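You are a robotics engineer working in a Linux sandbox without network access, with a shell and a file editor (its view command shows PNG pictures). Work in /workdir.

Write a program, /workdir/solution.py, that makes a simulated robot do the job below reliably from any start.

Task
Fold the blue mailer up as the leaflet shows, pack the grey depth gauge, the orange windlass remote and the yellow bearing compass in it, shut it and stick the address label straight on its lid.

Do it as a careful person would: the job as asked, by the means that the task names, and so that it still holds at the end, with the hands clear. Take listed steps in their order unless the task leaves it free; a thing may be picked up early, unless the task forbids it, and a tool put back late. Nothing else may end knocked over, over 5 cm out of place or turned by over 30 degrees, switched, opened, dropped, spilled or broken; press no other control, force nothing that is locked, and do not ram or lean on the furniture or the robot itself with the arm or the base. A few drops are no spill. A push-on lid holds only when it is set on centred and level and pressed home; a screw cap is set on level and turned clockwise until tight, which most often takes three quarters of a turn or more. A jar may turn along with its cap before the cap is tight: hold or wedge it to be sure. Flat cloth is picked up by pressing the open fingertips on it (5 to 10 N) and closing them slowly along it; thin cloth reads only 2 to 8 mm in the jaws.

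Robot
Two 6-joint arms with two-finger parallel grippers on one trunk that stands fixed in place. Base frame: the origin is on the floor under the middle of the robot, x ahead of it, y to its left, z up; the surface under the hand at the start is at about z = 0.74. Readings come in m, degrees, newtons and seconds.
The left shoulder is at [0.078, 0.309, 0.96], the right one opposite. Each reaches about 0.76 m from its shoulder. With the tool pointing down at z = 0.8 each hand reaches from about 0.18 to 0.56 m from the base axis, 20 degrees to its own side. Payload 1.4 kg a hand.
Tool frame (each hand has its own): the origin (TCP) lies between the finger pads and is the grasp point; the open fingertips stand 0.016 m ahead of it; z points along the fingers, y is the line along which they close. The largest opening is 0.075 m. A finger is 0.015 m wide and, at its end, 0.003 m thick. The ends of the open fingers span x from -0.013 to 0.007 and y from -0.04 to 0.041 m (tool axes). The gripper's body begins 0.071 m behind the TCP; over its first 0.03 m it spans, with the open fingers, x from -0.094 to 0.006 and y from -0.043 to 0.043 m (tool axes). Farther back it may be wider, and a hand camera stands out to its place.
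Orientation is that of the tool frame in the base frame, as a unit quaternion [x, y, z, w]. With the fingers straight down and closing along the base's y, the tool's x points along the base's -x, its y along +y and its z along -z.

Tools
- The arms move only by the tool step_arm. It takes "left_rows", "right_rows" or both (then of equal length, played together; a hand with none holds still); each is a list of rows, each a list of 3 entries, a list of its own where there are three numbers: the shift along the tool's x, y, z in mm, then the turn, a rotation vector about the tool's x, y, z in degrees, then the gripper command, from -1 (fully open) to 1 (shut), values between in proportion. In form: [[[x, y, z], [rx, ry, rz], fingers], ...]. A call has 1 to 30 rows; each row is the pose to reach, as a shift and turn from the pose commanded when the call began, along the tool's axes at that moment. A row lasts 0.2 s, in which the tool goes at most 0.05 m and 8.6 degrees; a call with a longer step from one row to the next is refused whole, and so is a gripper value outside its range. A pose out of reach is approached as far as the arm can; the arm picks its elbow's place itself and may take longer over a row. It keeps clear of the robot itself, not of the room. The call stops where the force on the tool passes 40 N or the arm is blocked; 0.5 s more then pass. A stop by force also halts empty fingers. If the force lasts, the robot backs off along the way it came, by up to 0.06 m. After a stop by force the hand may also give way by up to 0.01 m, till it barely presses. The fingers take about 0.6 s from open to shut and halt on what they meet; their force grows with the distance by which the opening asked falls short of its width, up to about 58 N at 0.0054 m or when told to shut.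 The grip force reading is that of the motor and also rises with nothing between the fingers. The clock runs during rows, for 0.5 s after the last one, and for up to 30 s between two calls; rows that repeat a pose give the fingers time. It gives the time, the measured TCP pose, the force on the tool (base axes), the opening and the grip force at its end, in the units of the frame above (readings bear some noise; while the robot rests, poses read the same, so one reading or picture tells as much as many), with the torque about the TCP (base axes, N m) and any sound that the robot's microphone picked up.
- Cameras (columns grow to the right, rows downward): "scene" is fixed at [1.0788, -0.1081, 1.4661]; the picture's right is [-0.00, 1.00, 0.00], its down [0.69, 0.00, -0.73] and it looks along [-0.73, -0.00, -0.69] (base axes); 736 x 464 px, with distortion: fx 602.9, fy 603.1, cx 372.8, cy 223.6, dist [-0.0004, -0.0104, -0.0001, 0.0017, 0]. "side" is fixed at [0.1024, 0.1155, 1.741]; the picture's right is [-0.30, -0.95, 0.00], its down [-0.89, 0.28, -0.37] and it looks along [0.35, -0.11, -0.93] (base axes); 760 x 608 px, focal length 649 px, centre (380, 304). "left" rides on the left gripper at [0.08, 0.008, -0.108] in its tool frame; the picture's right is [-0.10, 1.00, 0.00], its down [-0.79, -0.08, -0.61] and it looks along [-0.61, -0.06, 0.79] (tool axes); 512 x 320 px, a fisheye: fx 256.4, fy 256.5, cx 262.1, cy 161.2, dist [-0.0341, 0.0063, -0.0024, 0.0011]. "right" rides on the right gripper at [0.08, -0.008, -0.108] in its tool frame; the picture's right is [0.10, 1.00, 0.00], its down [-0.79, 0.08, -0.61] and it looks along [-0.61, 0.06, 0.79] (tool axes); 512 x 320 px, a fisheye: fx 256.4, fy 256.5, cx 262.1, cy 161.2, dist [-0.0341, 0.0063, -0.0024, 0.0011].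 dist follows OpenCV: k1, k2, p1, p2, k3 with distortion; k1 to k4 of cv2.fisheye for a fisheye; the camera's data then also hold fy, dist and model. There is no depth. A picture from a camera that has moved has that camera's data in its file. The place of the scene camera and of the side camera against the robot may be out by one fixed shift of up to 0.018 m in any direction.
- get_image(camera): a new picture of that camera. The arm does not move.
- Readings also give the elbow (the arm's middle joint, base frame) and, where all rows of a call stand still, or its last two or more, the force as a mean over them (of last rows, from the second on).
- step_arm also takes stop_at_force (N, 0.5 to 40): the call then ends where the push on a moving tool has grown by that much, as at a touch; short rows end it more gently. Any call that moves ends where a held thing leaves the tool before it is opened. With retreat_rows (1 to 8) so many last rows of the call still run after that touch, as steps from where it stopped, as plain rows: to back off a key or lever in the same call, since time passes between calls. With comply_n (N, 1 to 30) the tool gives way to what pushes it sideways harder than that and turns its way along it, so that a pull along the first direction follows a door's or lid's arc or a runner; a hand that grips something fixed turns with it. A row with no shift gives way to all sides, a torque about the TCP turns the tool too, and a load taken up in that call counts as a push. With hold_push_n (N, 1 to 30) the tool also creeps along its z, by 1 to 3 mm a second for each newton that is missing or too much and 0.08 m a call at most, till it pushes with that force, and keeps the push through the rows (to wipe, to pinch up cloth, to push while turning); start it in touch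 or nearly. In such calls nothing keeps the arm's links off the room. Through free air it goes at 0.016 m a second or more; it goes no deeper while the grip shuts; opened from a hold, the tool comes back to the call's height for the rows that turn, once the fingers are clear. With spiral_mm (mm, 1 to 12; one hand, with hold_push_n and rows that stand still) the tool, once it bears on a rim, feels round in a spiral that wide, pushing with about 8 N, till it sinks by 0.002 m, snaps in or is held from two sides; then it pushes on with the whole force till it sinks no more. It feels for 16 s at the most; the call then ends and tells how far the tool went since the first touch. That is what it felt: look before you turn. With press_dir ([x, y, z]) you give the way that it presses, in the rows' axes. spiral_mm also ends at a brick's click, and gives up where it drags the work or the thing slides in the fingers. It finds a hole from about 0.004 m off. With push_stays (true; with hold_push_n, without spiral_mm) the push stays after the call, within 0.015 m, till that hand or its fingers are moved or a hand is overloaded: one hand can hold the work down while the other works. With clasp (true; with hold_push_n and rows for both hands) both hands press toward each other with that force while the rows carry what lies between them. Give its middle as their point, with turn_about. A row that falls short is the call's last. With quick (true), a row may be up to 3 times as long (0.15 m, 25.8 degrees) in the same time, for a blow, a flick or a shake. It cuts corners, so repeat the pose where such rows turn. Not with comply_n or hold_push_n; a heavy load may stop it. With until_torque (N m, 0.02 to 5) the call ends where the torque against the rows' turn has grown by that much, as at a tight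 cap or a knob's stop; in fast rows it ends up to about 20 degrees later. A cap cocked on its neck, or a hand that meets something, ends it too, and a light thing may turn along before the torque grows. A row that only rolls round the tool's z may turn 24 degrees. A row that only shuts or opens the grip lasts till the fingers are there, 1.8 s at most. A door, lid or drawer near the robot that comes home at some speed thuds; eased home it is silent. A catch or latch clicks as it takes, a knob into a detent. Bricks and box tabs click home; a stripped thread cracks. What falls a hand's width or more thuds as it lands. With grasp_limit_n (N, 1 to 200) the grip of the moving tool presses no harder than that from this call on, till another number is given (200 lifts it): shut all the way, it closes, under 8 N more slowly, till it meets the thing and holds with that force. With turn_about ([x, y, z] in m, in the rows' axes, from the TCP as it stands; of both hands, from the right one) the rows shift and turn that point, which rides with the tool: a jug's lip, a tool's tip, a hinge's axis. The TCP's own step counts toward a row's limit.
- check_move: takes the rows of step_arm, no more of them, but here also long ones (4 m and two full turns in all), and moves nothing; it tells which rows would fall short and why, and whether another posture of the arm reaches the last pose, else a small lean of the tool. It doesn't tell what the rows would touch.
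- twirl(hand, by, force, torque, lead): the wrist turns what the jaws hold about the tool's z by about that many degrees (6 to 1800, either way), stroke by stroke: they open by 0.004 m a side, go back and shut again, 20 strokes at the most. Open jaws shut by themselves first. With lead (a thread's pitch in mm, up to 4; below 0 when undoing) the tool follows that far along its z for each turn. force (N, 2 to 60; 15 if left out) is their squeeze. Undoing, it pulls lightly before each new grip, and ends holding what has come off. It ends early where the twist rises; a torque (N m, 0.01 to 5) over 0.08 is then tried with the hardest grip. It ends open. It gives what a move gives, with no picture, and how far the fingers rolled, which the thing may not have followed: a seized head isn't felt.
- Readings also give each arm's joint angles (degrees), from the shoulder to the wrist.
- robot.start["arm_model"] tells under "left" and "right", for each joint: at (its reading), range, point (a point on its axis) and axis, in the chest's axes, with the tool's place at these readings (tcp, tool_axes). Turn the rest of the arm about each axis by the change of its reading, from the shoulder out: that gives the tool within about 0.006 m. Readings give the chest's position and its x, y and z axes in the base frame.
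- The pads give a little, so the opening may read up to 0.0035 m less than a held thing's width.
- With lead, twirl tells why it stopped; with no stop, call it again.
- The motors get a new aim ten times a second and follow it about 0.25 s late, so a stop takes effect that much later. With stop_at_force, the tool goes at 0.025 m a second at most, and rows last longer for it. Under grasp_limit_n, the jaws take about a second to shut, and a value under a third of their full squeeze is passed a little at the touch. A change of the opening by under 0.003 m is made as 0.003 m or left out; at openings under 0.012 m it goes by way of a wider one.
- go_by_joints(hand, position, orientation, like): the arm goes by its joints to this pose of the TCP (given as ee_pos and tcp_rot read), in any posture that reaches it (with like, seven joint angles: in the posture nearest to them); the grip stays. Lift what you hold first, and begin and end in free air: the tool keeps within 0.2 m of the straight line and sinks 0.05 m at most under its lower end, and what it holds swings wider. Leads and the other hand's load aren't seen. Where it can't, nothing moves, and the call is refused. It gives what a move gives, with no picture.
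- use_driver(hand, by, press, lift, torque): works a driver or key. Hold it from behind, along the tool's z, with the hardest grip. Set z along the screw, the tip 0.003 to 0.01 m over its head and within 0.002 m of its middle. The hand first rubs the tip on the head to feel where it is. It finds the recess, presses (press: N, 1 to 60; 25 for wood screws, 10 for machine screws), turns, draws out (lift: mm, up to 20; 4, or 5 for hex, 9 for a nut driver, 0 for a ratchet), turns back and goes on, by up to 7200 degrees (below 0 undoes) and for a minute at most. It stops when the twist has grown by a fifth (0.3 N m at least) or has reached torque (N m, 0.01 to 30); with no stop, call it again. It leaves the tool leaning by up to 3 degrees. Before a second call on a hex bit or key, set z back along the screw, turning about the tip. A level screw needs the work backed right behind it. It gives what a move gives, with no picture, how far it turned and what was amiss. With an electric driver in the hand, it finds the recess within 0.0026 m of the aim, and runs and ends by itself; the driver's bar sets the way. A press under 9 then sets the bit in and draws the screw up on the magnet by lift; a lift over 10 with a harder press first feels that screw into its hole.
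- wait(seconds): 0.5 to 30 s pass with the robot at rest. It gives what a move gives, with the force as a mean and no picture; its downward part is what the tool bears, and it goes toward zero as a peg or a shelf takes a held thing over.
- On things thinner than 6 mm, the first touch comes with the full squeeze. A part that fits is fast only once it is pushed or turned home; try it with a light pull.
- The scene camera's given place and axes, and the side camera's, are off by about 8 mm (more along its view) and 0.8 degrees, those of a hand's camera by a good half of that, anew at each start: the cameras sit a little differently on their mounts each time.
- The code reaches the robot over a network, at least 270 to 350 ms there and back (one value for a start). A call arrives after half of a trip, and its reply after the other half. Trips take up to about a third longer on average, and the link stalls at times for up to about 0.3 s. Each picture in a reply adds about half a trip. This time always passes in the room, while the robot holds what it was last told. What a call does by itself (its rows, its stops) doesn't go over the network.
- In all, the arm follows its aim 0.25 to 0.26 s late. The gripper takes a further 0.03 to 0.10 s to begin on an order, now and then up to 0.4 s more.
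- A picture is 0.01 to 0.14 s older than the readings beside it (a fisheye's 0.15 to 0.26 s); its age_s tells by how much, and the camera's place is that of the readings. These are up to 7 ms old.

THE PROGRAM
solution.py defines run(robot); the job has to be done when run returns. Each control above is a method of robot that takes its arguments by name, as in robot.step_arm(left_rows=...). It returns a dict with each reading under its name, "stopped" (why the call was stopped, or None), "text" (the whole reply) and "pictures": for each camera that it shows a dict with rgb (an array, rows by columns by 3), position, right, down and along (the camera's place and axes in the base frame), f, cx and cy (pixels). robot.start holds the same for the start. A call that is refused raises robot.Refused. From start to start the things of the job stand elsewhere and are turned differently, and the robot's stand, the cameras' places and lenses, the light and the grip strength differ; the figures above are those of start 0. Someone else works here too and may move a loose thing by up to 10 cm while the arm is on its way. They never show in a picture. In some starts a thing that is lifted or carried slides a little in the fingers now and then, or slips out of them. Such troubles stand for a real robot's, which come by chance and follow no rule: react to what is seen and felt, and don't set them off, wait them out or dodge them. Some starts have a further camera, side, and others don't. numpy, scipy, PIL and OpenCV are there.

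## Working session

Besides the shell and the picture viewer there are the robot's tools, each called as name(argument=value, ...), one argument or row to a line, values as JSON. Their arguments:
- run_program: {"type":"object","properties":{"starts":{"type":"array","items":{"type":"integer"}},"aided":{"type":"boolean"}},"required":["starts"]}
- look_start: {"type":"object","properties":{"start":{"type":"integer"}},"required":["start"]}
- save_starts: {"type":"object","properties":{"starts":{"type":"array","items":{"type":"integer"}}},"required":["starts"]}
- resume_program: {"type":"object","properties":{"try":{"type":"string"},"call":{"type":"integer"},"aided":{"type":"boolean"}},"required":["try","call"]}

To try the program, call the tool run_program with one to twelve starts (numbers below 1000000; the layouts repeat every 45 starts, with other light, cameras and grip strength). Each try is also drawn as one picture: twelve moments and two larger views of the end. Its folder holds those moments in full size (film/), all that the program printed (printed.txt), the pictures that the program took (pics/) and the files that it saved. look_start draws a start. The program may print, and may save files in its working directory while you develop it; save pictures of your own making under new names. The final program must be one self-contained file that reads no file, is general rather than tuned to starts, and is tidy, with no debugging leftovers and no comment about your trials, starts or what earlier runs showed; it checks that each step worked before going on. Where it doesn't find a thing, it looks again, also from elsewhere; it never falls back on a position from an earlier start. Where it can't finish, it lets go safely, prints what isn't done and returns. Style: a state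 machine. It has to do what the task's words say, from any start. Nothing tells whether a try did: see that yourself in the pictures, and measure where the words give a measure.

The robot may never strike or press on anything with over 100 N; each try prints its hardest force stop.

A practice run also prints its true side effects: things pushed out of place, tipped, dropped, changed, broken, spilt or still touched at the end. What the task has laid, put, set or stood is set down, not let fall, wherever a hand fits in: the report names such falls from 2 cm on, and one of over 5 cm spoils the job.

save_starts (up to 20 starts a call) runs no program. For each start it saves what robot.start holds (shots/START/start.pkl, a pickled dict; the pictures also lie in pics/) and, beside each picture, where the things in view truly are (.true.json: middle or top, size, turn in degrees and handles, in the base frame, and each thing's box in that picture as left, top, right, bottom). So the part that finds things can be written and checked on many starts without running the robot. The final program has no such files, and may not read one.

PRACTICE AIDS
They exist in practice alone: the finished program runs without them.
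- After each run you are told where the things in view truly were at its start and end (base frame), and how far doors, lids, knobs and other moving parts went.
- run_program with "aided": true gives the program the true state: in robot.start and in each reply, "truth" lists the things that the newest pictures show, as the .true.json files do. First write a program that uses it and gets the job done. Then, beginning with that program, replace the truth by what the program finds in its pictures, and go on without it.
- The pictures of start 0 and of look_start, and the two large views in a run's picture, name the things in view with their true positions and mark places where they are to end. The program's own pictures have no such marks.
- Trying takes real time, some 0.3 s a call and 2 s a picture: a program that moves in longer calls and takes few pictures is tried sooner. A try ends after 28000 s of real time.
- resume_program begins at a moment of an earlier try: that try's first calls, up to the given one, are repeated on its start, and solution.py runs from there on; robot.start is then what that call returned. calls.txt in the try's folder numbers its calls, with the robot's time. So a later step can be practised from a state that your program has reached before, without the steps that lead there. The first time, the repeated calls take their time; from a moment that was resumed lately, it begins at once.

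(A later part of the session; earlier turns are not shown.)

```bash
cd /workdir/dev; cat p55_flap.py p56_lid.py p57_pack.py
```

```text
# ---------------------------------------------------------------- ways to fold a flap
# Each of these builds a manoeuvre from a few numbers, or a stack of manoeuvres from arrays of them.

FINGER_RIM = np.array([(x, side * np.interp(-z, (-0.016, 0, 0.03, 0.055), (0.0025, 0.004, 0.012, 0.022)), z)
                       for z in np.arange(TIP, -0.05, -0.003) for x in (0.007, z - 0.021) for side in (1, -1)])
CREASE_MOMENTS = (0.6, 1.1)


def depth_inside(name, points, way=None):
    """How far points of the flat blank lie inside a panel, or how far it is from them to its outline along a way."""
    bounds = BOUNDS[NAMES.index(name)]
    bounds = bounds[size(bounds[:, :2]) > 0]
    depths = bounds[:, 2] - points[..., :2] @ bounds[:, :2].T
    if way is not None:
        depths = depths / np.maximum(way[..., :2] @ bounds[:, :2].T, 0.01)
    return depths.min(-1)


class Flap:
    """A panel's own frame: x runs out from its crease, y along the crease, z out of its inner face."""

    def __init__(self, mailer, name):
        _, point, axis, outline = PANELS[name]
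        self.flat = frame(np.array([cross(Z, axis), -axis, Z]).T, point)
        self.frame, self.name = mailer.panel(name) @ self.flat, name
        self.axes, self.run = self.frame[:3, :3], -axis.sum()
        own = (outline - point[:2]) @ self.flat[:2, :2]
        self.length, self.moment = own[:, 0].max(), CREASE_MOMENTS[abs(axis).argmax()] * np.ptp(own[:, 1])

    def point(self, along, out, up=0.0):
        """along is the blank's u or v, whichever runs along the crease."""
        return carry(self.frame, vector(out, self.run * along, up))

    def folding(self, degrees):
        """The motion of the flap when it is folded further."""
        return hinge(self.frame[:3, 3], -self.axes[:, 1], degrees)

    def inside(self, along, out, way=None):
        return depth_inside(self.name, carry(self.flat, vector(out, self.run * along, 0)),
                            None if way is None else turned(self.flat, way))


def corner(lean):
    """The x of the fingertip's corner that leads when the tool leans about its y."""
    return 0.0005 - 0.0055 * np.tanh(lean / 3)


def sign(x):
    return np.where(x < 0, -1.0, 1.0)


def backed_off(pose, distance):
    return pose @ shift(0, 0, -distance)


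def edge_pinch(mailer, name, along, flip, lean, top):
    """Lifts a flap by top degrees: one fingertip bears down on its crease while the other squeezes its edge."""
    flap, flip, press, rest = Flap(mailer.folded({name: 0}), name), sign(flip), 17, mailer.folds[name]
    span = flap.length * math.cos(math.radians(rest)) + 0.004
    touch = [n for n in NAMES if CARRIED[NAMES.index(n), NAMES.index(name)]]

    def step(angle=0, out=0.0, tilt=0, height=0.0, force=0.0, share=0.0, told=None, card=None, opening=span):
        rotation = flap.axes @ turn(Y, math.degrees(CARD / span) + tilt) @ leaning(-90 * flip, 0, lean)
        foot = flap.point(along, opening - 0.005 + out, height - CARD / 2)
        pose = flap.folding(angle) @ tool_at(rotation, foot, vector(corner(lean), flip * opening / 2, TIP))
        at = carry(pose, vector(corner(lean), flip * opening * (share - 0.5), TIP))
        return Step(pose, opening, -force * Z, at, card, touch, told)

    if rest < 3:
        hover = step(0, 0.005, 3, 0.015, card=mailer)
        land = [step(0, 0.005, 3), step(0, 0.005, 3, 0, 2, 1), step(0, -0.001, 3, 0, 0.5, 1), step(force=3, share=0.5),
                step(force=press, share=0.15, card=mailer)]
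    else:
        wide = min(span + 0.01, OPEN)
        hover = step(height=0.015 + flap.length * math.sin(math.radians(rest)), card=mailer, opening=wide)
        land = [step(0, 0, -2, 0.002, opening=wide), step(0, 0, -2, 0.002, press, card=mailer, opening=wide)]
    return Manoeuvre(
        liking=top / 60 - (lean / 50) ** 2, hover=[hover], land=land,
        squeeze=[step(force=press, share=0.15 * (rest < 3), told=span / 2)] * 3,
        lift=[step(top * k / 12, force=press, told=span / 2, card=mailer if k % 6 == 0 else None) for k in range(1, 13)],
        leave=[step(top, force=press / 2, told=OPEN), step(top, told=OPEN, card=mailer),
               step(top, height=0.035 + 0.6 * flap.length * math.sin(math.radians(rest)), told=OPEN, card=mailer)])


def springs_to(top):
    """Where a crease comes to rest after it was held at top degrees for a while."""
    return 0.59 * top - 4


def bending(mailer, *legs):
    """The mailer's states on the way through these folds, each with the share of its full moment that each crease has."""
    rest, most, now, states = dict(mailer.folds), dict(mailer.folds), mailer.folds, []
    for leg in legs:
        count = 1 + int(max(abs(angle - now[name]) for name, angle in leg.items()) / 24)
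        for share in np.arange(1, count + 1) / count:
            state = mailer.folded(now | {name: now[name] + share * (angle - now[name]) for name, angle in leg.items()})
            state.efforts = {}
            for name, angle in state.folds.items():
                most[name] = max(most[name], angle)
                rest[name] = min(max(rest[name], springs_to(most[name])), angle)
                state.efforts[name] = (angle - rest[name]) / 42
            states.append(state)
        now = states[-1].folds
    return states


def crank(mailer, name, creases, fold, ease, press, along, out, slant, flip, gap=0.022):
    """Takes a flap by its faces and leads it through the states of fold and of ease, bearing down meanwhile.

    creases are those that bend, from the flap inward; the last one takes the downward push.
    """
    first, touch, heading = Flap(mailer, name), [name], turn(Z, slant)
    depth = np.clip(first.inside(along, out, heading[..., 0]), 0, 0.06)
    held = tool_at(heading @ turn(Y, 90) @ leaning(90 * sign(flip)), vector(out, first.run * along, 0))

    def step(state, loaded=True, opening=CARD, told=0, back=0.0):
        pose = Flap(state, name).frame @ backed_off(held, back)
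        if not loaded:
            return Step(pose, opening, card=state, touch=touch, told=told)
        outer, root = Flap(state, creases[0]), Flap(state, creases[-1])
        at, foot = (f.point((pose[..., :3, 3] - f.frame[:3, 3]) @ f.axes[:, 1] * f.run, 0) for f in (outer, root))
        own, inner = (state.efforts[f.name] * f.moment for f in (outer, root))
        down = -press * max(state.efforts.values()) * Z
        return Step(pose, opening, (inner - own) / root.length * root.axes[:, 2] + down, at, state, touch, told,
                    cross(foot - at, down) - own * outer.axes[:, 1])

    last = (fold + ease)[-1]
    return Manoeuvre(
        margins=[(first.inside(along, out) - 0.008) / 0.005, (0.045 - depth) / 0.015],
        hover=[Step(first.frame @ backed_off(held, depth + 0.014), gap, card=mailer)],
        enter=[step(mailer, False, gap, gap)], shut=[Step(first.frame @ held, CARD, told=0)] * 2,
        fold=[step(state) for state in fold], ease=[step(state) for state in ease],
        leave=[step(last, False, gap, gap, back) for back in (0, 0, depth + 0.016)])


def bearing(flap, rotation, along, depth, clear=0.0):
    """The pose in which the shut fingers bear on a flap's edge or outer face, where they touch, and a margin."""
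    local = flap.axes.T @ rotation
    past = local[..., 2, 2] < 0
    down = unit(vector(np.where(past, local[..., 0, 2], -1), 0, local[..., 2, 2] * past))
    away = vector(np.maximum(-down[..., 2], 1e-3), 0, np.minimum(down[..., 0], -0.05))
    tip = vector(flap.length, flap.run * along, 0) + scaled(down, depth)
    rim = (FINGER_RIM - (0, 0, TIP)) @ np.swapaxes(local, -1, -2) + tip[..., None, :]
    needed = np.minimum((-CARD / 2 - rim[..., 2]) / away[..., 2:], (flap.length - rim[..., 0]) / away[..., :1]).max(-1)
    pose = flap.frame @ tool_at(local, tip + scaled(away, needed + clear))
    contact = flap.point(along, flap.length - depth * np.clip(local[..., 2, 2] * 4, 0, 1))
    return pose, contact, np.minimum((-away[..., 2] - 0.3) / 0.35, (0.02 - needed) / 0.008)


def crease_force(state, name, crease, contact):
    """The force at a point of a panel that just bends a crease."""
    flap, root = Flap(state, name), Flap(state, crease)
    lever = (contact - root.frame[:3, 3]) @ flap.axes[:, 0]
    return scaled(flap.axes[:, 2], root.moment / np.maximum(lever, 0.02))


def push(states, name, along, depth, *angles):
    """Folds a flap through the states with the shut fingers; angles are those of the tool at the start and end."""
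    begin, end, touch, margins = np.array(angles[:3]), np.array(angles[3:]), [name], []
    folds = [state.folds[name] for state in states]

    def step(state, clear=0.0, effort=0.0):
        share = (state.folds[name] - folds[0]) / (max(folds) - folds[0])
        rotation = states[0].place[:3, :3] @ leaning(*(begin + share * (end - begin)))
        pose, contact, margin = bearing(Flap(state, name), rotation, along, depth, clear)
        margins.append(margin)
        return Step(pose, 0, effort * crease_force(state, name, name, contact), contact, state, touch)

    enter, leave = step(states[0], 0.006), step(states[-1], 0.008)
    fold = [step(state, 0, min(1, (state.folds[name] - folds[0]) / 28)) for state in states[:-1]]
    ease = [step(state, 0, (state.folds[name] - folds[-1]) / (max(folds) - folds[-1]))
            for state in states[-3::-1] if state.folds[name] > folds[-1]]
    return Manoeuvre(
        margins=[np.min(margins, 0)], liking=-(abs(end - begin).sum(0) / 300) ** 2,
        hover=[Step(backed_off(enter.pose, depth + 0.014), 0, card=states[0], touch=touch)], enter=[enter], fold=fold,
        leave=ease + [leave, Step(backed_off(leave.pose, depth + 0.016), 0, card=states[-1], touch=touch)])


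def roll(mailer, side, along, depth, yaw, first_tilt, first_lean, lean, seat):
    """Raises a side wall by its inner wall, rolls that over the ears and presses its tabs home with the palm."""
    outer, top, inner = touch = [side + part for part in (' outer', ' top', ' inner')]
    flip, margins, base = SIDE[side], [], Flap(mailer.folded({outer: 0}), outer)
    rest, out, tilt = np.array([mailer.folds[name] for name in touch]), 0.04, 26

    def state(folds):
        return mailer.folded(dict(zip(touch, np.maximum(folds, rest))))

    def raising(folds, share, effort, clear=0.0):
        card = state(folds)
        rotation = (base.axes @ turn(Y, first_tilt + share * (tilt - first_tilt))
                    @ leaning(-90 * flip + yaw * (1 - share), 0, first_lean + share * (lean - first_lean)))
        flap = Flap(card, inner)
        pose, contact, margin = bearing(flap, rotation, along, depth + share * (flap.length - out - depth), clear)
        margins.append(margin)
        return Step(pose, 0, effort * crease_force(card, inner, outer, contact), contact, card, touch)

    def rolling(folds, tilt, opening=None, crease=inner, told=None):
        card = state(folds)
        rotation = base.axes @ turn(Y, tilt) @ leaning(-90 * flip, 0, lean)
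        contact = Flap(card, inner).point(along, out, -CARD / 2 - 0.0015)
        force = crease_force(card, inner, crease, contact)
        if opening is None:
            opening = (CARD / 2 - (contact - base.frame[:3, 3]) @ base.axes[:, 0]) / math.cos(math.radians(tilt)) - 0.0015
            force = force * Z
        pose = tool_at(rotation, contact, vector(corner(lean), -flip * (opening / 2 + 0.0015), TIP))
        return Step(pose, opening, force, contact, card, touch, told)

    def seating(above, force=0.0, cant=0.0, opening=0.016, card=None):
        ridge = base.point(seat, -0.0034, 0.0685 + above)
        pose = tool_at(base.axes @ turn(Y, -cant) @ leaning(-90 * flip, 0, -46), ridge, (0.006, 0, -0.071))
        return Step(pose, opening, -force * Z, ridge, card, touch)

    enter, home = raising((0, 0, 0), 0, 0, 0.006), state((90, 90, 90))
    lift = [raising(folds, share, effort) for folds, share, effort in (
        ((0, 0, 0), 0, 0), ((7, 3, rest[2] + 4), 0.1, 0.7), ((18, 6, rest[2] + 8), 0.25, 1), ((32, 8, 28), 0.5, 1),
        ((48, 8, 30), 0.8, 1), ((64, 8, 30), 1, 1))]
    return Manoeuvre(
        margins=[np.min(margins, 0)], liking=-((lean + 25) / 60) ** 2 - (yaw / 90) ** 2,
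        hover=[Step(backed_off(enter.pose, depth + 0.014), 0, card=mailer, touch=touch)], enter=[enter], lift=lift,
        spread=[rolling((66, 8, 30), tilt, opening, outer) for opening in np.linspace(0, OPEN, 6)],
        stand=[rolling(folds, tilt, OPEN, outer) for folds in ((80, 8, 30), (90, 10, 36), (90, 10, 48))],
        over=[rolling((90, 10, 62), tilt, OPEN), rolling((90, 10, 76), tilt, 0.064), rolling((90, 10, 88), tilt)],
        down=[rolling(folds, less) for folds, less in (((90, 10, 102), 22), ((90, 14, 116), 17), ((90, 26, 122), 11),
                                                        ((90, 42, 122), 4))],
        lean=[seating(0.014, card=home), seating(0.01, 0, 7)],
        seat=[seating(0.003, 4, 8), seating(0, 12, 8), seating(0, 20, 8, card=home)],
        rock=[step for cant in (13, 15, 17, 17) for step in (seating(0, 22, 5, 0.021), seating(0, 22, 5), seating(0, 22, cant))],
        leave=[seating(0.006), seating(0.006, opening=0.024), seating(0.075, opening=0.024, card=home)])


def bear_down(states, panels, u, v, yaw, lean, opening=0.04, press=15):
    """Holds the mailer down with both fingertips on one of its flat panels."""
    place = states[0].place
    pose = place @ tool_at(leaning(yaw, 0, lean), vector(u, v, CARD), vector(corner(lean), 0, TIP))
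    across = turned(turn(Z, yaw), Y)[..., :2] * (opening / 2 + 0.002)
    tips = vector(u, v) + np.array([across, -across])
    inside = np.max([depth_inside(name, tips).min(0) for name in panels], 0)
    return Manoeuvre(
        margins=[(inside - 0.003) / 0.006],
        hover=[Step(shift(0, 0, 0.025) @ pose, opening, card=states[0])],
        land=[Step(pose, opening), Step(pose, opening, -press * Z)],
        stay=[Step(pose, opening, -press * Z, card=state, touch=panels) for state in states],
        leave=[Step(pose, opening), Step(shift(0, 0, 0.025) @ pose, opening, card=states[-1])])


def wall_grip(mailer, places, side, along, depth, lean, flip, press=12):
    """Takes the mailer by a finished side wall, carries it through the places and holds it down at the last."""
    touch, thick = [side + part for part in (' outer', ' top', ' inner', ' front ear', ' back ear')], 0.0095
    held = tool_at(leaning(90 + 90 * sign(flip), 0, lean), vector(along, SIDE[side] * 0.1, 0.07 - depth))
    last = Mailer(places[-1], mailer.folds)

    def step(card, opening=thick, told=0, up=0.0, down=0.0):
        return Step(card.place @ shift(0, 0, up) @ held, opening, -down * Z, None, card, touch, told)

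    return Manoeuvre(
        margins=[(0.05 - abs(along)) / 0.01], liking=-(lean / 60) ** 2,
        hover=[step(mailer, 0.03, 0.03, depth + 0.02)], enter=[step(mailer, 0.03, 0.03)], shut=[step(mailer)] * 2,
        carry=[step(Mailer(place, mailer.folds)) for place in places], stay=[step(last, down=press)],
        leave=[step(last), step(last, 0.03, 0.03), step(last, 0.03, 0.03), step(last, 0.03, 0.03, depth + 0.02)])


# ---------------------------------------------------------------- ways to close the lid

TUCK_LEVER, LID_LEVER = 0.04, 0.02


def squeeze(states, name, along, out, lean, cant, flip):
    """Folds one of the lid's flaps far over with one fingertip while the other finger lies behind the lid."""
    flip, touch, base = sign(flip), [name, 'lid'], Flap(states[0].folded({name: 0}), name)
    local = turn(Y, cant) @ turn(Z, lean) @ turn(Y, 90) @ leaning(90 * flip)
    lead = 0.0005 - 0.0055 * np.tanh(local[..., 0, 0] * 20)
    foot = Flap(states[0], 'lid').frame[:3, 3]

    def step(state, clear=0.0, wider=0.0):
        flap, angle = Flap(state, name), state.folds[name]
        contact = flap.point(along, out, -CARD / 2 - clear)
        height = (contact - base.frame[:3, 3]) @ base.axes[:, 2]
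        opening = np.maximum((height + CARD / 2 + 0.002) / abs(local[..., 2, 1]) - 0.003 * (angle < 90), 0.006) + wider
        side = flip * (opening / 2 + 0.003 * (angle < 90) - wider / 2)
        pose = tool_at(base.axes @ local, contact, vector(lead, side, TIP))
        way = unit(foot - contact - scaled(Flap(state, 'lid').axes[:, 1], (foot - contact) @ Flap(state, 'lid').axes[:, 1]))
        force = state.efforts[name] * flap.moment / out * math.sin(math.radians(angle)) * (clear == 0)
        return Step(pose, opening, scaled(way if name == 'tuck' else -base.axes[:, 0], force), contact, state, touch)

    first, last = states[0], states[-1]
    first.efforts = {name: 0}
    free = step(last, 0.001, 0.014)
    return Manoeuvre(
        margins=[(Flap(first, name).inside(along, out) - 0.008) / 0.005], liking=-(cant / 40) ** 2,
        hover=[step(first, 0.022)], enter=[step(first, 0.005)], fold=[step(state) for state in states[1:-1]],
        leave=[step(last), free, Step(backed_off(free.pose, 0.06), free.opening, card=last, touch=touch)])


def shutting(mailer, tuck=108):
    """The mailer's states while the lid is tipped over, its tuck is bent in, and that is led down behind the front wall."""
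    rest = mailer.folds['tuck']
    states = bending(mailer, {'lid': max(20, mailer.folds['lid'] + 3), 'tuck': rest + 5}, {'lid': 52, 'tuck': rest + 11},
                     {'lid': 54, 'tuck': 82}, {'lid': 55, 'tuck': 95}, {'lid': 56, 'tuck': tuck - 3}, {'lid': 58, 'tuck': tuck},
                     {'lid': 62, 'tuck': tuck}, {'lid': 67, 'tuck': tuck - 1})
    for state in states:
        lid, flap = Flap(state, 'lid'), Flap(state, 'tuck')
        backward = state.efforts['tuck'] * flap.moment / TUCK_LEVER * flap.axes[:, 2] @ mailer.place[:3, 0]
        state.steadying = max(2.2 * (backward - 1.2), 0)
    first = sum(state.folds['tuck'] < rest + 12 for state in states)
    return states[:first], states[first:]


def lead_tuck(mailer, along, first_tilt, last_tilt, lean, flip, tuck=108):
    """One fingertip on the tuck tips the lid over, bends the tuck in and leads it behind the front wall."""
    tipping, leading = shutting(mailer, tuck)

    def step(state, clear=0.0, share=1.0):
        lid, flap = Flap(state, 'lid'), Flap(state, 'tuck')
        tilt = first_tilt + np.interp(state.folds['lid'] + state.folds['tuck'], (50, 150), (0, 1)) * (last_tilt - first_tilt)
        rotation = mailer.place[:3, :3] @ turn(Y, -tilt) @ leaning(90 * sign(flip), 0, lean)
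        contact = flap.point(along, TUCK_LEVER, -CARD / 2 - clear)
        edge = 0.002 * np.clip(4 * rotation[..., 1] @ flap.axes[:, 2], -1, 1)
        force = np.zeros(3)
        if not clear:
            levers = [cross(flap.point(0, TUCK_LEVER) - f.point(0, 0), f.axes[:, 1]) for f in (flap, lid)] + [lid.axes[:, 1]]
            moments = (state.efforts['tuck'] * flap.moment, state.efforts['lid'] * lid.moment - state.steadying * LID_LEVER, 0)
            force = share * np.linalg.solve(levers, moments)
        return Step(tool_at(rotation, contact, vector(corner(lean), edge, TIP)), 0, force, contact, state, ['tuck'])

    last = leading[-1]
    return Manoeuvre(
        liking=last_tilt / 100 - (lean / 60) ** 2 - (along / 0.05) ** 2 - (first_tilt / 60) ** 2,
        hover=[step(mailer, 0.02)], enter=[step(mailer, 0.004)], tip=[step(state) for state in tipping],
        lead=[step(state) for state in leading], leave=[step(last, 0.006), step(last, 0.03)])


def steady(mailer, along, yaw, about_x, about_y, tuck=108):
    """The other hand bears on the lid close to its hinge, which keeps the mailer from sliding away."""
    tipping, leading = shutting(mailer, tuck)
    rotation = mailer.place[:3, :3] @ leaning(yaw, about_x, about_y)

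    def step(state, clear=0.0, force=0.0):
        lid = Flap(state, 'lid')
        contact = lid.point(along, LID_LEVER, -CARD / 2 - clear)
        lead = np.tanh(8 * lid.axes[:, 2] @ rotation)
        pose = tool_at(rotation, contact, vector(0.0005 + 0.0055 * lead[..., 0], 0.002 * lead[..., 1], TIP))
        return Step(pose, 0, force * lid.axes[:, 2], contact, state, ['lid', 'back'])

    local = Flap(leading[0], 'lid').axes[:, 2] @ rotation
    shut = [mailer.folded({'lid': angle, 'tuck': 180 - angle}) for angle in (78, 90)]
    return Manoeuvre(
        margins=[(local[..., 2] + local[..., 0] - 0.1) / 0.3, (local[..., 2] - 0.55) / 0.2], liking=local[..., 2],
        hover=[step(tipping[-1], 0.02)], enter=[step(tipping[-1], 0.002)],
        lead=[step(state, 0, state.steadying) for state in leading], hold=[step(leading[-1], 0, 10)],
        press=[step(state, 0, 13) for state in shut], leave=[step(shut[-1]), step(shut[-1], 0.03)])


def press_lid(mailer, along, back, yaw, tilt, lean, down=10):
    """Presses the lid shut with the shut fingers."""
    rotation = mailer.place[:3, :3] @ turn(Y, -tilt) @ leaning(yaw, 0, lean)

    def step(state, clear=0.0, effort=0.0, down=0.0):
        lid = Flap(state, 'lid')
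        contact = lid.point(along, lid.length - back, -CARD / 2 - clear - 0.002)
        force = scaled(unit(lid.axes[:, 2] - Z), effort * lid.moment / (lid.length - back)) - down * Z
        return Step(tool_at(rotation, contact, vector(corner(lean), 0, TIP)), 0, force, contact, state, ['lid', 'tuck'])

    states = bending(mailer, {'lid': 66}, {'lid': 78}, {'lid': 90})
    return Manoeuvre(liking=-(lean / 60) ** 2 - (along / 0.1) ** 2 - (tilt / 60) ** 2,
                     hover=[step(mailer, 0.025)], enter=[step(mailer, 0.005)],
                     press=[step(state, 0, state.efforts['lid']) for state in states] + [step(states[-1], 0, 1, down)],
                     leave=[step(states[-1]), step(states[-1], 0.02), step(states[-1], 0.06)])


# ---------------------------------------------------------------- ways to handle the items

SLOTS = dict(zip(ITEMS, ((0.012, 0.051), (0.006, -0.002), (0.008, -0.056))))


def item_balls(shape):
    """An item as balls in its own frame."""
    (length, width), radius = shape.half - 0.011, 0.012
    return np.array([(x, y, shape.height / 2, radius) for x in np.linspace(-length, length, 4) for y in (-width, 0, width)])


def item_grip(shape, along, lean, flip):
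    """The tool's pose in the frame of an item that it holds across its width."""
    return tool_at(leaning(90 - 90 * sign(flip), 0, lean), vector(along, 0, 0.0055), vector(corner(lean), 0, TIP))


def take(mailer, shape, place, grip, askew, tilt):
    """Takes an item up; the jaws may come down askew, and then turn it as they shut."""
    width, middle = 2 * shape.half[1], np.array([0, 0, shape.height / 2])
    slant = np.radians(askew) * (shape.turns > 1)
    chord = width / np.cos(slant) + 0.014 * abs(np.tan(slant))
    opening = np.minimum(chord + 0.016, OPEN)
    pose = place @ frame(turn(Z, askew)) @ hinge(middle, X, tilt) @ grip
    return Manoeuvre(
        margins=[(OPEN - chord) / 0.008], liking=-(slant / 0.6) ** 2 - (tilt / 15) ** 2,
        hover=[Step(backed_off(pose, 0.04), opening, card=mailer)], enter=[Step(pose, opening, card=mailer)],
        shut=[Step(pose, width, told=0)] * 2,
        lift=[Step(shift(0, 0, 0.01) @ pose, width, told=0), Step(backed_off(shift(0, 0, 0.015) @ pose, 0.03), width, card=mailer, told=0)])


def lay(mailer, shape, place, grip, cant, drop=0.09):
    """Lowers an item to its place, canted about its length, and lets it go."""
    width = 2 * shape.half[1]
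    pose = place @ hinge(vector(0, -sign(cant) * shape.half[1], 0), X, cant) @ grip
    free = shift(*(mailer.place[:3, 0] * -0.005)) @ pose
    return Manoeuvre(
        liking=-(cant / 20) ** 2, hover=[Step(shift(0, 0, drop) @ free, width, card=mailer, told=0)],
        lower=[Step(shift(0, 0, up) @ free, width, card=mailer, told=0) for up in (0.05, 0.025)]
        + [Step(shift(0, 0, 0.006) @ pose, width, told=0), Step(pose, width, -2 * Z, told=0)],
        leave=[Step(pose, width + 0.005, card=mailer)] * 2
        + [Step(shift(0, 0, up) @ free, width + 0.005, card=mailer) for up in (0.035, 0.08)])


def joined(**manoeuvres):
    return Manoeuvre([margin for m in manoeuvres.values() for margin in m.margins], sum(m.liking for m in manoeuvres.values()),
                     **{name + ' ' + part: steps for name, m in manoeuvres.items() for part, steps in m.parts.items()})
```

```bash
cd /workdir/dev; cat x_dev.py x_do.py e35.py e32.py
```

```text
# ---- development harness
import pickle, glob, os, time
np.set_printoptions(precision=3,suppress=True,linewidth=200)
class Spy:
    def __init__(s,robot,n=0): s.r=robot; s.n=n; s.truth=robot.start.get('truth') or []; s.log=[]; s.job=None; s.tag=''
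    def __getattr__(s,k):
        a=getattr(s.r,k)
        if k in('start','Refused') or not callable(a): return a
        def f(**kw):
            r=a(**kw); s.n+=1; s.truth=r.get('truth') or s.truth
            if k=='get_image' and s.job:
                j=s.job; s.log.append(dict(n=s.n,tag=s.tag,cam=kw['camera'],pic=r['pictures'][kw['camera']],truth=s.truth,state=freeze(j)))
            elif r.get('stopped') or any(w in r.get('text','') for w in('out of reach','sound','click','heard')): print('  !!',s.n,r.get('stopped'),[l[:150] for l in r['text'].split('\n') if not l.startswith(('left_','right_','chest','time'))])
            return r
        return f
def freeze(j):
    def plain(o):
        if isinstance(o,dict): return {k:plain(v) for k,v in o.items() if k not in('robot','pictures','truth','arm_model','random')}
        if isinstance(o,(list,tuple)): return type(o)(plain(v) for v in o)
        if type(o).__name__ in('Step','Arm','Motion','Eyes','Room','Mailer','Linkage','Job','Workplace','Thing','Label') or o is j: return dict(__cls=type(o).__name__,**plain({k:v for k,v in o.__dict__.items() if not(k=='arms' and o is not j)}))
        if isinstance(o,np.ndarray): return o.copy()
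        return o
    return plain(j)
def thaw(d,robot,cls=None):
    def build(o):
        if isinstance(o,dict) and '__cls' in o:
            x=object.__new__(cls if o is d and cls else globals()[o['__cls']]); x.__dict__.update({k:build(v) for k,v in o.items() if k!='__cls'}); return x
        if isinstance(o,dict): return {k:build(v) for k,v in o.items()}
        if isinstance(o,(list,tuple)): return type(o)(build(v) for v in o)
        return o.copy() if isinstance(o,np.ndarray) else o
    j=build(d)
    for a in j.arms.values(): a.__dict__.setdefault('bias',np.zeros(6))
    j.motion.arms=j.eyes.arms=j.arms; j.motion.robot=j.eyes.robot=robot; j.random=np.random.default_rng(1); j.motion.clicks=0
    return j
SHORT=lambda n:n.replace('blue mailer ','').replace('lid wing','wing').replace('wall top','top').replace(' wall','').replace('lid tuck','tuck').replace('tuck flap','tuck')
def true_folds(j): return {SHORT(t['name']):t['now'] for t in j.motion.robot.truth if 'now' in t}
def brief(F): return ' '.join('%s=%.0f'%(k.replace('right ','R').replace('left ','L').replace(' ear','E'),v) for k,v in F.items() if abs(v)>=1.5 and (k in ('lid','tuck') or not 88.5<v<91.5) and not(QUIET and k.split()[-1] in('top','inner')))
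QUIET=True
def say(j,tag,h=None):
    s=''
    if h:
        a=j.arms[h]; P=inverse(j.mailer.place)@a.pose
        s='%s tip %s op %.1f sq %.0f F %s'%(h[0],(carry(P,(0,0,0.016))*1000).round(1),a.opening*1000,a.squeeze,(j.mailer.place[:3,:3].T@a.force).round())
    m=[t for t in j.motion.robot.truth if t['name']=='blue mailer']
    print(j.motion.robot.n,tag,s,'|',brief(true_folds(j)),'|',*((m[0]['centre'],m[0]['yaw']+90,m[0]['tilt']) if m and 'lag' not in tag else ()))
def checkpoint(j,name):
    pickle.dump((j.motion.robot.n,freeze(j)),open('cp_%s.pkl'%name,'wb')); print('CHECKPOINT',name,j.motion.robot.n,'t',j.motion.reply['time'])
def stored(run,name):
    if isinstance(name,int): return [(l['n'],l['state']) for l in pickle.load(open(glob.glob('/workdir/runs/%s*/log.pkl'%run)[0],'rb')) if l['n']==name][0]
    return pickle.load(open(glob.glob('/workdir/runs/%s*/cp_%s.pkl'%(run,name))[0],'rb'))
def begin(robot,cls,resume=None):
    spy=Spy(robot)
    if resume:
        spy.n,d=stored(*resume); j=thaw(d,spy,cls)
    else: j=cls(spy)
    spy.job=j; return j
def finish(j): pickle.dump(j.motion.robot.log,open('log.pkl','wb'))
def load(run,name):
    class R: start={}
    n,d=stored(run,name); return thaw(d,Spy(R(),n))

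def sync(j):
    j.eyes.view('scene'); j.mailer=j.mailer.folded(true_folds(j))
def pause(j,s):
    while s>0: j.motion.take(j.motion.robot.wait(seconds=min(s,30))); s-=30

MN='ik own other things table card'.split()
def report(j,h,build,p,other=None): return '%s %s'%(np.round(p,3),j.margins(h,build(*np.array(p)[:,None]),other)[0].round(1))
PUSH_ANGLES=[(-180,180),(-50,50),(-45,45)]*2
def best_hand(j,build,bounds,hands=SIDE,bonus=lambda p:0):
    R=[(h,*j.plan(h,build,bounds)) for h in hands]
    h,p,s=max(R,key=lambda r:min(r[2],0.8)+bonus(r[1])); print('  plan',h,report(j,h,build,p)); return h,p
def errs(j):
    T=true_folds(j); return ' '.join('%s %.0f/%.0f'%(k,j.mailer.folds[k],v) for k,v in T.items() if abs(v-j.mailer.folds[k])>1.5)
def see(j,cams,*a,**k):
    f=j.look(cams,*a,**k); print('  look',cams,'q %.2f'%f.quality,j.mailer.place[:2,3].round(4),errs(j)); return f
def arrive(j,h,make,**k):
    s=make()['hover'][0]; j.travel(h,s.pose,s.opening); see(j,[h,'scene'],**k); M=make()
    j.motion.move(h,M['hover']); j.motion.settle([h]); return M
def clear(j,h):
    if j.arms[h].pose[2,3]<0.93: j.park(h)
def do_pinch(j,name,along,hands=SIDE,hold=10):
    build=lambda *p:edge_pinch(j.mailer,name,*p)
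    h,p=best_hand(j,build,[along,(-1,1),(-35,35),(25,60)],hands,lambda p:p[3]/60); clear(j,OTHER[h])
    M=arrive(j,h,lambda:build(*p))
    j.motion.move(h,M['land'],speed=0.006)
    j.motion.move(h,M['squeeze'],grasp_limit_n=8)
    j.motion.move(h,M['lift'],grasp_limit_n=8,rate=3); say(j,'lift',h)
    if hold: j.motion.wait(hold)
    j.motion.move(h,M['leave'],grasp_limit_n=200)
    j.mailer=j.mailer.folded({name:0.6*(j.mailer.folds[name]+p[3])-5}); see(j,[h,'scene'],folds={name:8}); say(j,'pinched '+name); return h
def plan_hold(j,h,states,other,panels=('floor',),u=(-.05,.05),v=(-.09,.09)):
    build=lambda *p:bear_down([j.mailer.folded(s.folds) for s in states],panels,*p)
    p,s=j.plan(h,build,[u,v,(-180,180),(-40,40)],other); print('  hold',h,report(j,h,build,p,other))
    return build(*p),s
def with_helper(j,build,bounds,S,hands,**k):
    best=None
    for h in hands:
        o=OTHER[h]; p,s=j.plan(h,build,bounds)
        if s<0 and best: continue
        H,sh=plan_hold(j,o,S,j.sweep(h,build(*p)),**k)
        if sh<0.7: p,s=j.plan(h,build,bounds,j.sweep(o,H)); H,sh=plan_hold(j,o,S,j.sweep(h,build(*p)),**k)
        print('  plan',h,report(j,h,build,p,j.sweep(o,H)))
        if best is None or min(s,sh)>best[0]: best=(min(s,sh),h,p,H)
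        if best[0]>0.7: break
    _,h,p,H=best; clear(j,h); o=OTHER[h]
    j.travel(o,H['hover'][0].pose,0.04,settle=False); j.motion.move(o,H['land'],speed=0.008)
    return h,p,H
def watch(j,h,steps,tag,boost=1,adapt=True,**k):
    for st in steps:
        b=j.motion.bear(h,[st],boost,**k)
        if adapt: boost=b
        j.eyes.view('scene'); say(j,'%s [%s] lag %.1f boost %.2f'%(tag,brief({n:st.card.folds[n] for n in st.touch}) if st.card else '',1000*apart(j.arms[h].pose,st.pose)[0],b),h)
    return boost
def do_push(j,name,along,angles,hands=SIDE,hold=10,**k):
    S=lambda:[j.mailer.folded({name:a}) for a in [j.mailer.folds[name]]+[a for a in angles[:-1] if a>j.mailer.folds[name]+5]+[angles[-1]]]
    build=lambda *p:push(S(),name,*p)
    h,p,H=with_helper(j,build,[along,(.012,.02)]+PUSH_ANGLES,S(),hands,**k)
    M=arrive(j,h,lambda:build(*p),folds={name:3})
    j.motion.move(h,M['enter'],speed=0.012)
    b=j.motion.bear(h,M['fold'],speed=0.008); b=watch(j,h,M['fold'][-1:],'push',b,speed=0.008)
    j.motion.wait(hold)
    j.motion.move(h,[s.boosted(b) for s in M['leave']],speed=0.015)
    j.mailer=j.mailer.folded({name:angles[-1]}); see(j,[h,'scene'],folds={name:8}); say(j,'pushed '+name)
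    j.motion.move(OTHER[h],H['leave']); return h
ROLL=[(-.018,.018),(.012,.02),(-40,40),(10,60),(-40,40),(-46,20),(-.042,-.015)]
HOIST=[(.08,.115),(.02,.047),(-90,120),(-1,1)]
def stroke(m,name,crease,top,end,press,*p,**k):
    S=bending(m,{crease:top},{crease:end}); n=1+int(np.argmax([s.folds[crease] for s in S]))
    return crank(m,name,[crease],S[:n],S[n:],press,*p,**k)
def do_hoist(j,h='right'):
    name=h+' back ear'; o=OTHER[h]
    S=[j.mailer.folded({'back':a}) for a in (0,30,60,92)]
    sw=[]
    for rest,top in ((0,56),(26,74),(45,92)):
        m=j.mailer.folded({'back':rest}); build=lambda *p:stroke(m,name,'back',top,top if top==92 else springs_to(top)-3,5,*p)
        p,s=j.plan(h,build,HOIST); sw.append(j.sweep(h,build(*p)))
    sw[0].balls=np.vstack([x.balls for x in sw]); sw[0].told=np.vstack([x.told for x in sw])
    H,s=plan_hold(j,o,S,sw[0]); clear(j,h)
    j.travel(o,H['hover'][0].pose,0.04,settle=False); j.motion.move(o,H['land'],speed=0.008)
    for stroke in range(4):
        for top in (92,80,68,56,44):
            build=lambda *p:stroke(j.mailer.folded({name:94}),name,'back',top,top if top==92 else springs_to(top)-3,5,*p)
            p,s=j.plan(h,build,HOIST,j.posture(o)); print('  hoist',top,report(j,h,build,p,j.posture(o)))
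            if s>0.3: break
        M=arrive(j,h,lambda:build(*p),folds={name:3,'back':3})
        j.motion.move(h,M['enter'],speed=0.012); j.motion.move(h,M['shut'],grasp_limit_n=200)
        j.motion.move(h,M['fold']); j.motion.wait(1 if top==92 else 8); j.mailer=M['fold'][-1].card; see(j,['scene',o],folds={'back':5}); say(j,'top',h)
        if top==92: break
        j.motion.move(h,M['ease']); j.motion.move(h,M['leave'],speed=0.015); j.mailer=M['leave'][-1].card.folded({name:86})
        see(j,[h,'scene'],0.004,1.5,folds={'back':6}); say(j,'stroke')
    s=M['fold'][-1]
    for f in (8,):
        j.motion.move(h,[Step(s.pose,CARD,-f*Z,told=0,moment=s.moment)]*2); see(j,['scene',o],folds={'back':3}); say(j,'stay',h)
    j.motion.move(o,H['leave']); see(j,['scene',o],folds={'back':3}); say(j,'alone',h)
    return M
def do_roll(j,h,side,p,verbose=False):
    M=arrive(j,h,lambda:roll(j.mailer,side,*p),folds={side+' inner':3})
    def go(part,**k):
        if verbose: watch(j,h,M[part],part,1,False,**k)
        else: j.motion.move(h,M[part][:-1] or M[part],**k); watch(j,h,M[part][-1:],part,1,False,**k)
    j.motion.move(h,M['enter'],speed=0.012)
    go('lift',speed=0.008)
    j.motion.move(h,M['spread'],speed=0.004); go('stand',speed=0.006); j.motion.wait(3)
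    go('over',speed=0.004); go('down',speed=0.004,slips=5); go('lean',speed=0.008,rate=3,slips=5); checkpoint(j,'lean'+side)
    c=j.motion.clicks
    watch(j,h,M['seat'],'seat',1,False,speed=0.003,slips=5)
    for st in M['rock']:
        if j.motion.clicks>c: break
        watch(j,h,[st],'rock',1,False,rate=1.5,slips=5)
    assert j.motion.clicks>c
    j.motion.move(h,M['leave'][:1],slips=5); j.mailer=M['leave'][-1].card; see(j,[h,'scene'],0.008,4); say(j,'rolled')
    return M
WALL_GRIP=[(-.042,.03),(.022,.045),(-46,46),(-1,1)]
def between(a,b,n=4,lift=0.004):
    d=inverse(a)@b; yaw=math.degrees(math.atan2(d[1,0],d[0,0]))
    return [a@frame(turn(Z,yaw*t),d[:3,3]*t+(0,0,lift*(0<t<1))) for t in np.r_[0.02,np.linspace(0,1,n)[1:-1],0.98,1]]
def do_carry(j,h,side,target):
    build=lambda *p:wall_grip(j.mailer,between(j.mailer.place,target),side,*p)
    p,s=j.plan(h,build,WALL_GRIP,j.posture(OTHER[h])); print('  grip',report(j,h,build,p))
    M=arrive(j,h,lambda:build(*p),metres=0.005,degrees=2)
    j.motion.move(h,M['enter'],speed=0.012); j.motion.move(h,M['shut'],grasp_limit_n=25)
    j.motion.move(h,M['carry'],speed=0.015,rate=3); j.motion.move(h,M['leave'],speed=0.015); j.mailer=M['stay'][0].card
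    see(j,[h,OTHER[h],'scene'],0.005,2); say(j,'carried',h)
def do_hold(j,h,side,other):
    build=lambda *p:wall_grip(j.mailer,[j.mailer.place],side,*p)
    p,s=j.plan(h,build,WALL_GRIP,other); print('  hold',report(j,h,build,p,other))
    M=arrive(j,h,lambda:build(*p))
    j.motion.move(h,M['enter'],speed=0.012); j.motion.move(h,M['shut'],grasp_limit_n=25); j.motion.move(h,M['stay'])
    return M
def worst(j,h,M,n=3):
    a=j.arms[h]; R=[]
    for part,steps in M.parts.items():
        for k,s in enumerate(steps):
            if s.card is None: continue
            q=a.true.solve(s.pose)[0]; P=Posture(a,q[None],np.array([s.opening]),s.yielding(a.true.frames(q))[None]); g=panel_gaps(P.balls,s.card.frames())[0]
            if s.touch:
                g[FINGERTIPS]=1
                for nm in s.touch: g[FINGERS,NAMES.index(nm)]=1
            r=g/BERTH[:,None]; b,p=np.unravel_index(r.argmin(),r.shape)
            R.append((round(float(r.min()),2),part,k,NAMES[p],int(b),(SHUT_HAND[b]*1000).round().tolist() if b<HAND else 'arm',q.round().tolist()))
    for r in sorted(R)[:n]: print('   ',*r)
def tr(j,n):
    t=[t for t in j.motion.robot.truth if t['name']==n]
    return '%s %s yaw %.0f tilt %.0f'%(n.split()[-1],t[0]['centre'],t[0]['yaw'],t[0]['tilt']) if t else '-'
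def yaw_of(P): return math.degrees(math.atan2(P[1,0],P[0,0]))
def find_things(j,V):
    P,q=search(V,BOARD,BOARD_TOP); B,m=refine(V,BOARD,P,(.01,.01,8),j.random); print('board',q,m)
    if B[0,0]<0: B=B@frame(turn(Z,180))
    j.board=B=B@shift(0,0,-.009); j.places={}
    j.room.add('board',B,(.14,.08,.009)); j.room.add('basket',B@shift(.1,.25,0),(.2,.15,.1)); j.room.add('leaflet',B@shift(.35,-.36,0),(.17,.28,.3))
    for n,sh in ITEMS.items():
        P,q=search(V,sh,BOARD_TOP); P,m=refine(V,sh,P,(.008,.008,12),j.random,other=['green']); j.places[n]=P
        j.room.add(n,P,(*sh.half,sh.height)); print(n,'%.2f %.2f'%(q,m),P[:2,3],round(yaw_of(P)),tr(j,n))
    P,q=search(V,LABEL,FEEDER_TOP); j.label,m=refine(V,LABEL,P,(.008,.008,10),j.random,other=('dark','wood')); print('label',q,m,j.label[:2,3],yaw_of(j.label))
    j.room.add('feeder',j.label@shift(.039,0,-.075),(.06,.06,.075)); j.room.add('label',j.label,(.045,.035,.001))
def see_item(j,n,cams,doubt=(.008,.008,8),other=('green',)):
    V=[j.eyes.view(c) for c in cams]; P,m=refine(V,ITEMS[n],j.places[n],doubt,j.random,other=other,card=j.mailer.frames()); j.places[n]=P
    print('  item %.2f'%m,P[:2,3],round(yaw_of(P)),tr(j,n)); return m
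def do_pack(j,n,h='left'):
    sh=ITEMS[n]; j.room.boxes.pop(n,0); rnd=sh.turns==1
    def parts(along,lean,flip,askew,tilt,cant,spin):
        g=item_grip(sh,along,lean,flip); slot=j.mailer.place@shift(*SLOTS[n],CARD)@frame(turn(Z,spin if rnd else 90+90*sign(spin)))
        return g,slot,take(j.mailer,sh,j.places[n],g,askew,tilt),lay(j.mailer,sh,slot,g,cant)
    def build(*p): _,_,a,b=parts(*p); return joined(take=a,lay=b)
    a=sh.half[0]*0.4*(not rnd)
    p,s=j.plan(h,build,[(-a,a),(-45,45),(-1,1),(-180,180) if rnd else(-32,32),(-8,8),(-12,12),(-180,180)],j.posture(OTHER[h])); print(report(j,h,build,p))
    st=parts(*p)[2]['hover'][0]; j.travel(h,st.pose,st.opening); see_item(j,n,[h])
    g,slot,M,_=parts(*p); j.motion.move(h,M['hover']); j.motion.settle([h])
    j.motion.move(h,M['enter'],speed=0.012); j.motion.move(h,M['shut'],grasp_limit_n=25); say(j,'shut',h)
    j.motion.move(h,M['lift'],speed=0.015); j.eyes.view(h); say(j,'lift',h); print(tr(j,n))
    st=parts(*p)[3]['hover'][0]; end=j.arms[h].true.solve(st.pose)[0]
    for k in range(3):
        route=j.room.route(j.arms[h],end,st.opening,j.mailer.frames(),j.posture(OTHER[h]),moved_balls(inverse(g),item_balls(sh)))
        try: j.motion.move(h,[Step(j.arms[h].true.tool(q),0) for q in route]); j.motion.settle([h]); break
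        except Setback as e: say(j,'carry stop %s'%e,h)
    see(j,[h,'scene'],0.004,2); say(j,'over',h); print(tr(j,n),(j.arms[h].pose@inverse(g))[:3,3])
    _,slot,_,M=parts(*p); j.motion.move(h,M['hover']); j.motion.settle([h])
    j.motion.move(h,M['lower'],speed=0.012); j.eyes.view(h); say(j,'down',h); print(tr(j,n))
    j.motion.move(h,M['leave'],speed=0.012); j.places[n]=slot; see_item(j,n,[h],other=['blue']); print('   wanted',slot[:2,3]); say(j,'left',h)
    j.room.add(n,j.places[n],(*sh.half,sh.height))
WING=[(.15,.235),(.015,.048),(-100,100),(-1,1)]; TUCK=[(-.08,.08),(.012,.05),(-110,110),(-1,1)]
def do_crank(j,h,name,tops,bounds,hold=10,gap=0.018,press=0):
    for top in tops:
        build=lambda *p:stroke(j.mailer,name,name,top,springs_to(top),press,*p,gap=gap)
        p,s=j.plan(h,build,bounds,j.posture(OTHER[h])); print('  crank',name,top,report(j,h,build,p,j.posture(OTHER[h])))
        if s>0.4: break
    M=arrive(j,h,lambda:build(*p),folds={name:3,'lid':3})
    j.motion.move(h,M['enter'],speed=0.012); j.motion.move(h,M['shut'],grasp_limit_n=200)
    assert j.arms[h].opening>0.001
    j.motion.move(h,M['fold']); j.motion.wait(hold); j.eyes.view('scene'); say(j,'top',h)
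    j.motion.move(h,M['ease']); j.motion.move(h,M['leave'],speed=0.015,slips=3); j.mailer=M['leave'][-1].card
    see(j,[h,'scene'],0.004,1.5,folds={name:6,'lid':5}); say(j,'cranked')
def squeeze_bounds(name): return [(-.06,.06) if name=='tuck' else(.185,.215),(.04,.048),(-75,75),(0,25),(-1,1)]
def squeezing(m,name,top): return [m.folded({})]+bending(m,{name:top},{name:springs_to(top)})
def do_squeeze(j,h,name,top,hold=10):
    build=lambda *p:squeeze(squeezing(j.mailer,name,top),name,*p)
    p,s=j.plan(h,build,squeeze_bounds(name),j.posture(OTHER[h])); print('  squeeze',name,report(j,h,build,p,j.posture(OTHER[h])))
    M=arrive(j,h,lambda:build(*p),folds={name:3,'lid':3})
    j.motion.move(h,M['enter'],speed=0.012)
    n=1+int(np.argmax([s.card.folds[name] for s in M['fold']]))
    watch(j,h,M['fold'][:n],'sq',1,False,speed=0.008,slips=3); j.motion.wait(hold)
    j.motion.move(h,M['fold'][n:]+M['leave'],speed=0.012,slips=3); j.mailer=M['leave'][-1].card
    see(j,[h,'scene'],0.004,1.5,folds={name:6,'lid':5}); say(j,'squeezed')
LEAD=[(-.03,.03),(-15,25),(25,65),(-35,35),(-1,1)]; STEADY=[(-180,180),(-45,45),(-45,45)]
def plan_shut(j,h,tuck=108):
    o=OTHER[h]; build=lambda *p:lead_tuck(j.mailer,*p,tuck)
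    p,s=j.plan(h,build,LEAD); print('  lead',report(j,h,build,p))
    M=build(*p); sw=j.sweep(h,Manoeuvre(lead=M['tip'][-1:]+M['lead']+M['leave']))
    hold=lambda *p:steady(j.mailer,*p,tuck)
    ph,s=j.plan(o,hold,[(p[0]-.015,p[0]+.015)]+STEADY,sw); print('  steady',report(j,o,hold,ph,sw))
    return build,p,hold,ph
def do_shut(j,h,tuck=108):
    o=OTHER[h]; build,p,hold,ph=plan_shut(j,h,tuck); a=j.arms[h]
    M=arrive(j,h,lambda:build(*p),folds={'tuck':3,'lid':3}); H=hold(*ph); m0=j.mailer
    def tell(tag,st): j.eyes.view('scene'); say(j,'%s [%s] lag %s'%(tag,brief({n:st.card.folds[n] for n in('lid','tuck')}).replace('lag',''),(turned(inverse(m0.place),carry(a.pose,(0,0,TIP))-carry(a.meant,(0,0,TIP)))*1000).round(1)),h); print('      ',a.bias.round(1),tr(j,'blue mailer'))
    j.motion.move(h,M['enter'],speed=0.012)
    for st in M['tip']: j.motion.move(h,st,speed=0.008); tell('tip',st)
    j.mailer=M['tip'][-1].card; j.travel(o,H['hover'][0].pose,0); see(j,[o,h,'scene'],0.006,2,folds={'lid':4,'tuck':4}); 
    j.mailer=Mailer(j.mailer.place,m0.folds); M,H=build(*p),hold(*ph)
    j.motion.move(o,H['hover']+H['enter'],speed=0.01); say(j,'on',o)
    for s1,s2 in zip(M['lead'],H['lead']): j.motion.follow(h,{h:[s1],o:[s2]},speed=0.005); tell('lead',s1)
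    j.motion.play({h:M['leave'],o:H['hold']},speed=0.005); tell('leave',s1); say(j,'hold',o)
    watch(j,o,H['press'],'press',1,False,speed=0.005); j.motion.wait(10); j.motion.move(o,H['leave'],speed=0.008); j.mailer=H['leave'][-1].card
    see(j,[h,'scene'],0.004,1.5,folds={'lid':8}); say(j,'shut')
def merged(*sw):
    sw[0].balls=np.vstack([x.balls for x in sw]); sw[0].told=np.vstack([x.told for x in sw]); return sw[0]
def lid_sweep(j,h,names):
    sw=[]
    for name in names:
        build=lambda *p:stroke(j.mailer,name,name,95,55,0,*p)
        p,s=j.plan(h,build,TUCK if name=='tuck' else WING); sw.append(j.sweep(h,build(*p)))
        build=lambda *p:squeeze(squeezing(j.mailer.folded({name:55}),name,160),name,*p)
        p,s=j.plan(h,build,squeeze_bounds(name)); sw.append(j.sweep(h,build(*p)))
    return merged(*sw)

CLAMP=[(-.06,.06),(.042,.048),(-65,65),(-1,1)]; PRESS=[(-.05,.05),(.012,.025),(-180,180),(-20,10),(-30,30)]
def do_press(j,h):
    build=lambda *p:press_lid(j.mailer,*p)
    p,s=j.plan(h,build,PRESS,j.posture(OTHER[h])); print('  press',report(j,h,build,p,j.posture(OTHER[h])))
    M=arrive(j,h,lambda:build(*p),folds={'tuck':3,'lid':3})
    j.motion.move(h,M['enter'],speed=0.012)
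    watch(j,h,M['press'],'press',1,False,speed=0.008); j.motion.wait(10)
    watch(j,h,M['leave'],'leave',1,False,speed=0.008); j.mailer=M['leave'][-1].card; sync(j); say(j,'pressed')
def run(robot):
    j=begin(robot,Workplace,('054','tuck1'))
    try:
        s=j.arms['right'].step; j.motion.move('right',[Step(s.pose,.0095,told=0),Step(s.pose,.03),Step(s.pose,.03),Step(shift(0,0,.05)@s.pose,.03)],slips=2); j.park('right'); j.park('left')
        do_shut(j,'left'); j.park('left'); j.park('right'); j.motion.wait(20); sync(j); say(j,'end'); checkpoint(j,'shut')
    finally: finish(j)
def run(robot):
    j=begin(robot,Workplace,('053','packed'))
    try:
        for h,a in j.arms.items():
            a.step=None; print(h,'before',a.reading-a.aim,a.trim); j.motion.anchor(h); print(' after',a.reading-a.aim)
        j.park('left'); see(j,['left','right','scene'],.005,2); sync(j)
        H=do_hold(j,'left','left',lid_sweep(j,'right',['right wing']))
        do_crank(j,'right','right wing',(110,100),WING); print([a.trim for a in j.arms.values()])
        do_squeeze(j,'right','right wing',158); j.park('right'); j.motion.move('left',H['leave']); j.park('left'); checkpoint(j,'wings1')
        H=do_hold(j,'right','right',lid_sweep(j,'left',['left wing','tuck']))
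        do_crank(j,'left','left wing',(110,100),WING)
        do_squeeze(j,'left','left wing',158); checkpoint(j,'wings2')
        do_crank(j,'left','tuck',(110,100,90,80),TUCK,gap=0.018); checkpoint(j,'tuck1')
        do_squeeze(j,'left','tuck',160); j.motion.move('right',H['leave']); j.park('right'); checkpoint(j,'tuck2')
        do_shut(j,'left'); checkpoint(j,'shut'); print([a.trim for a in j.arms.values()])
    finally: finish(j)
```

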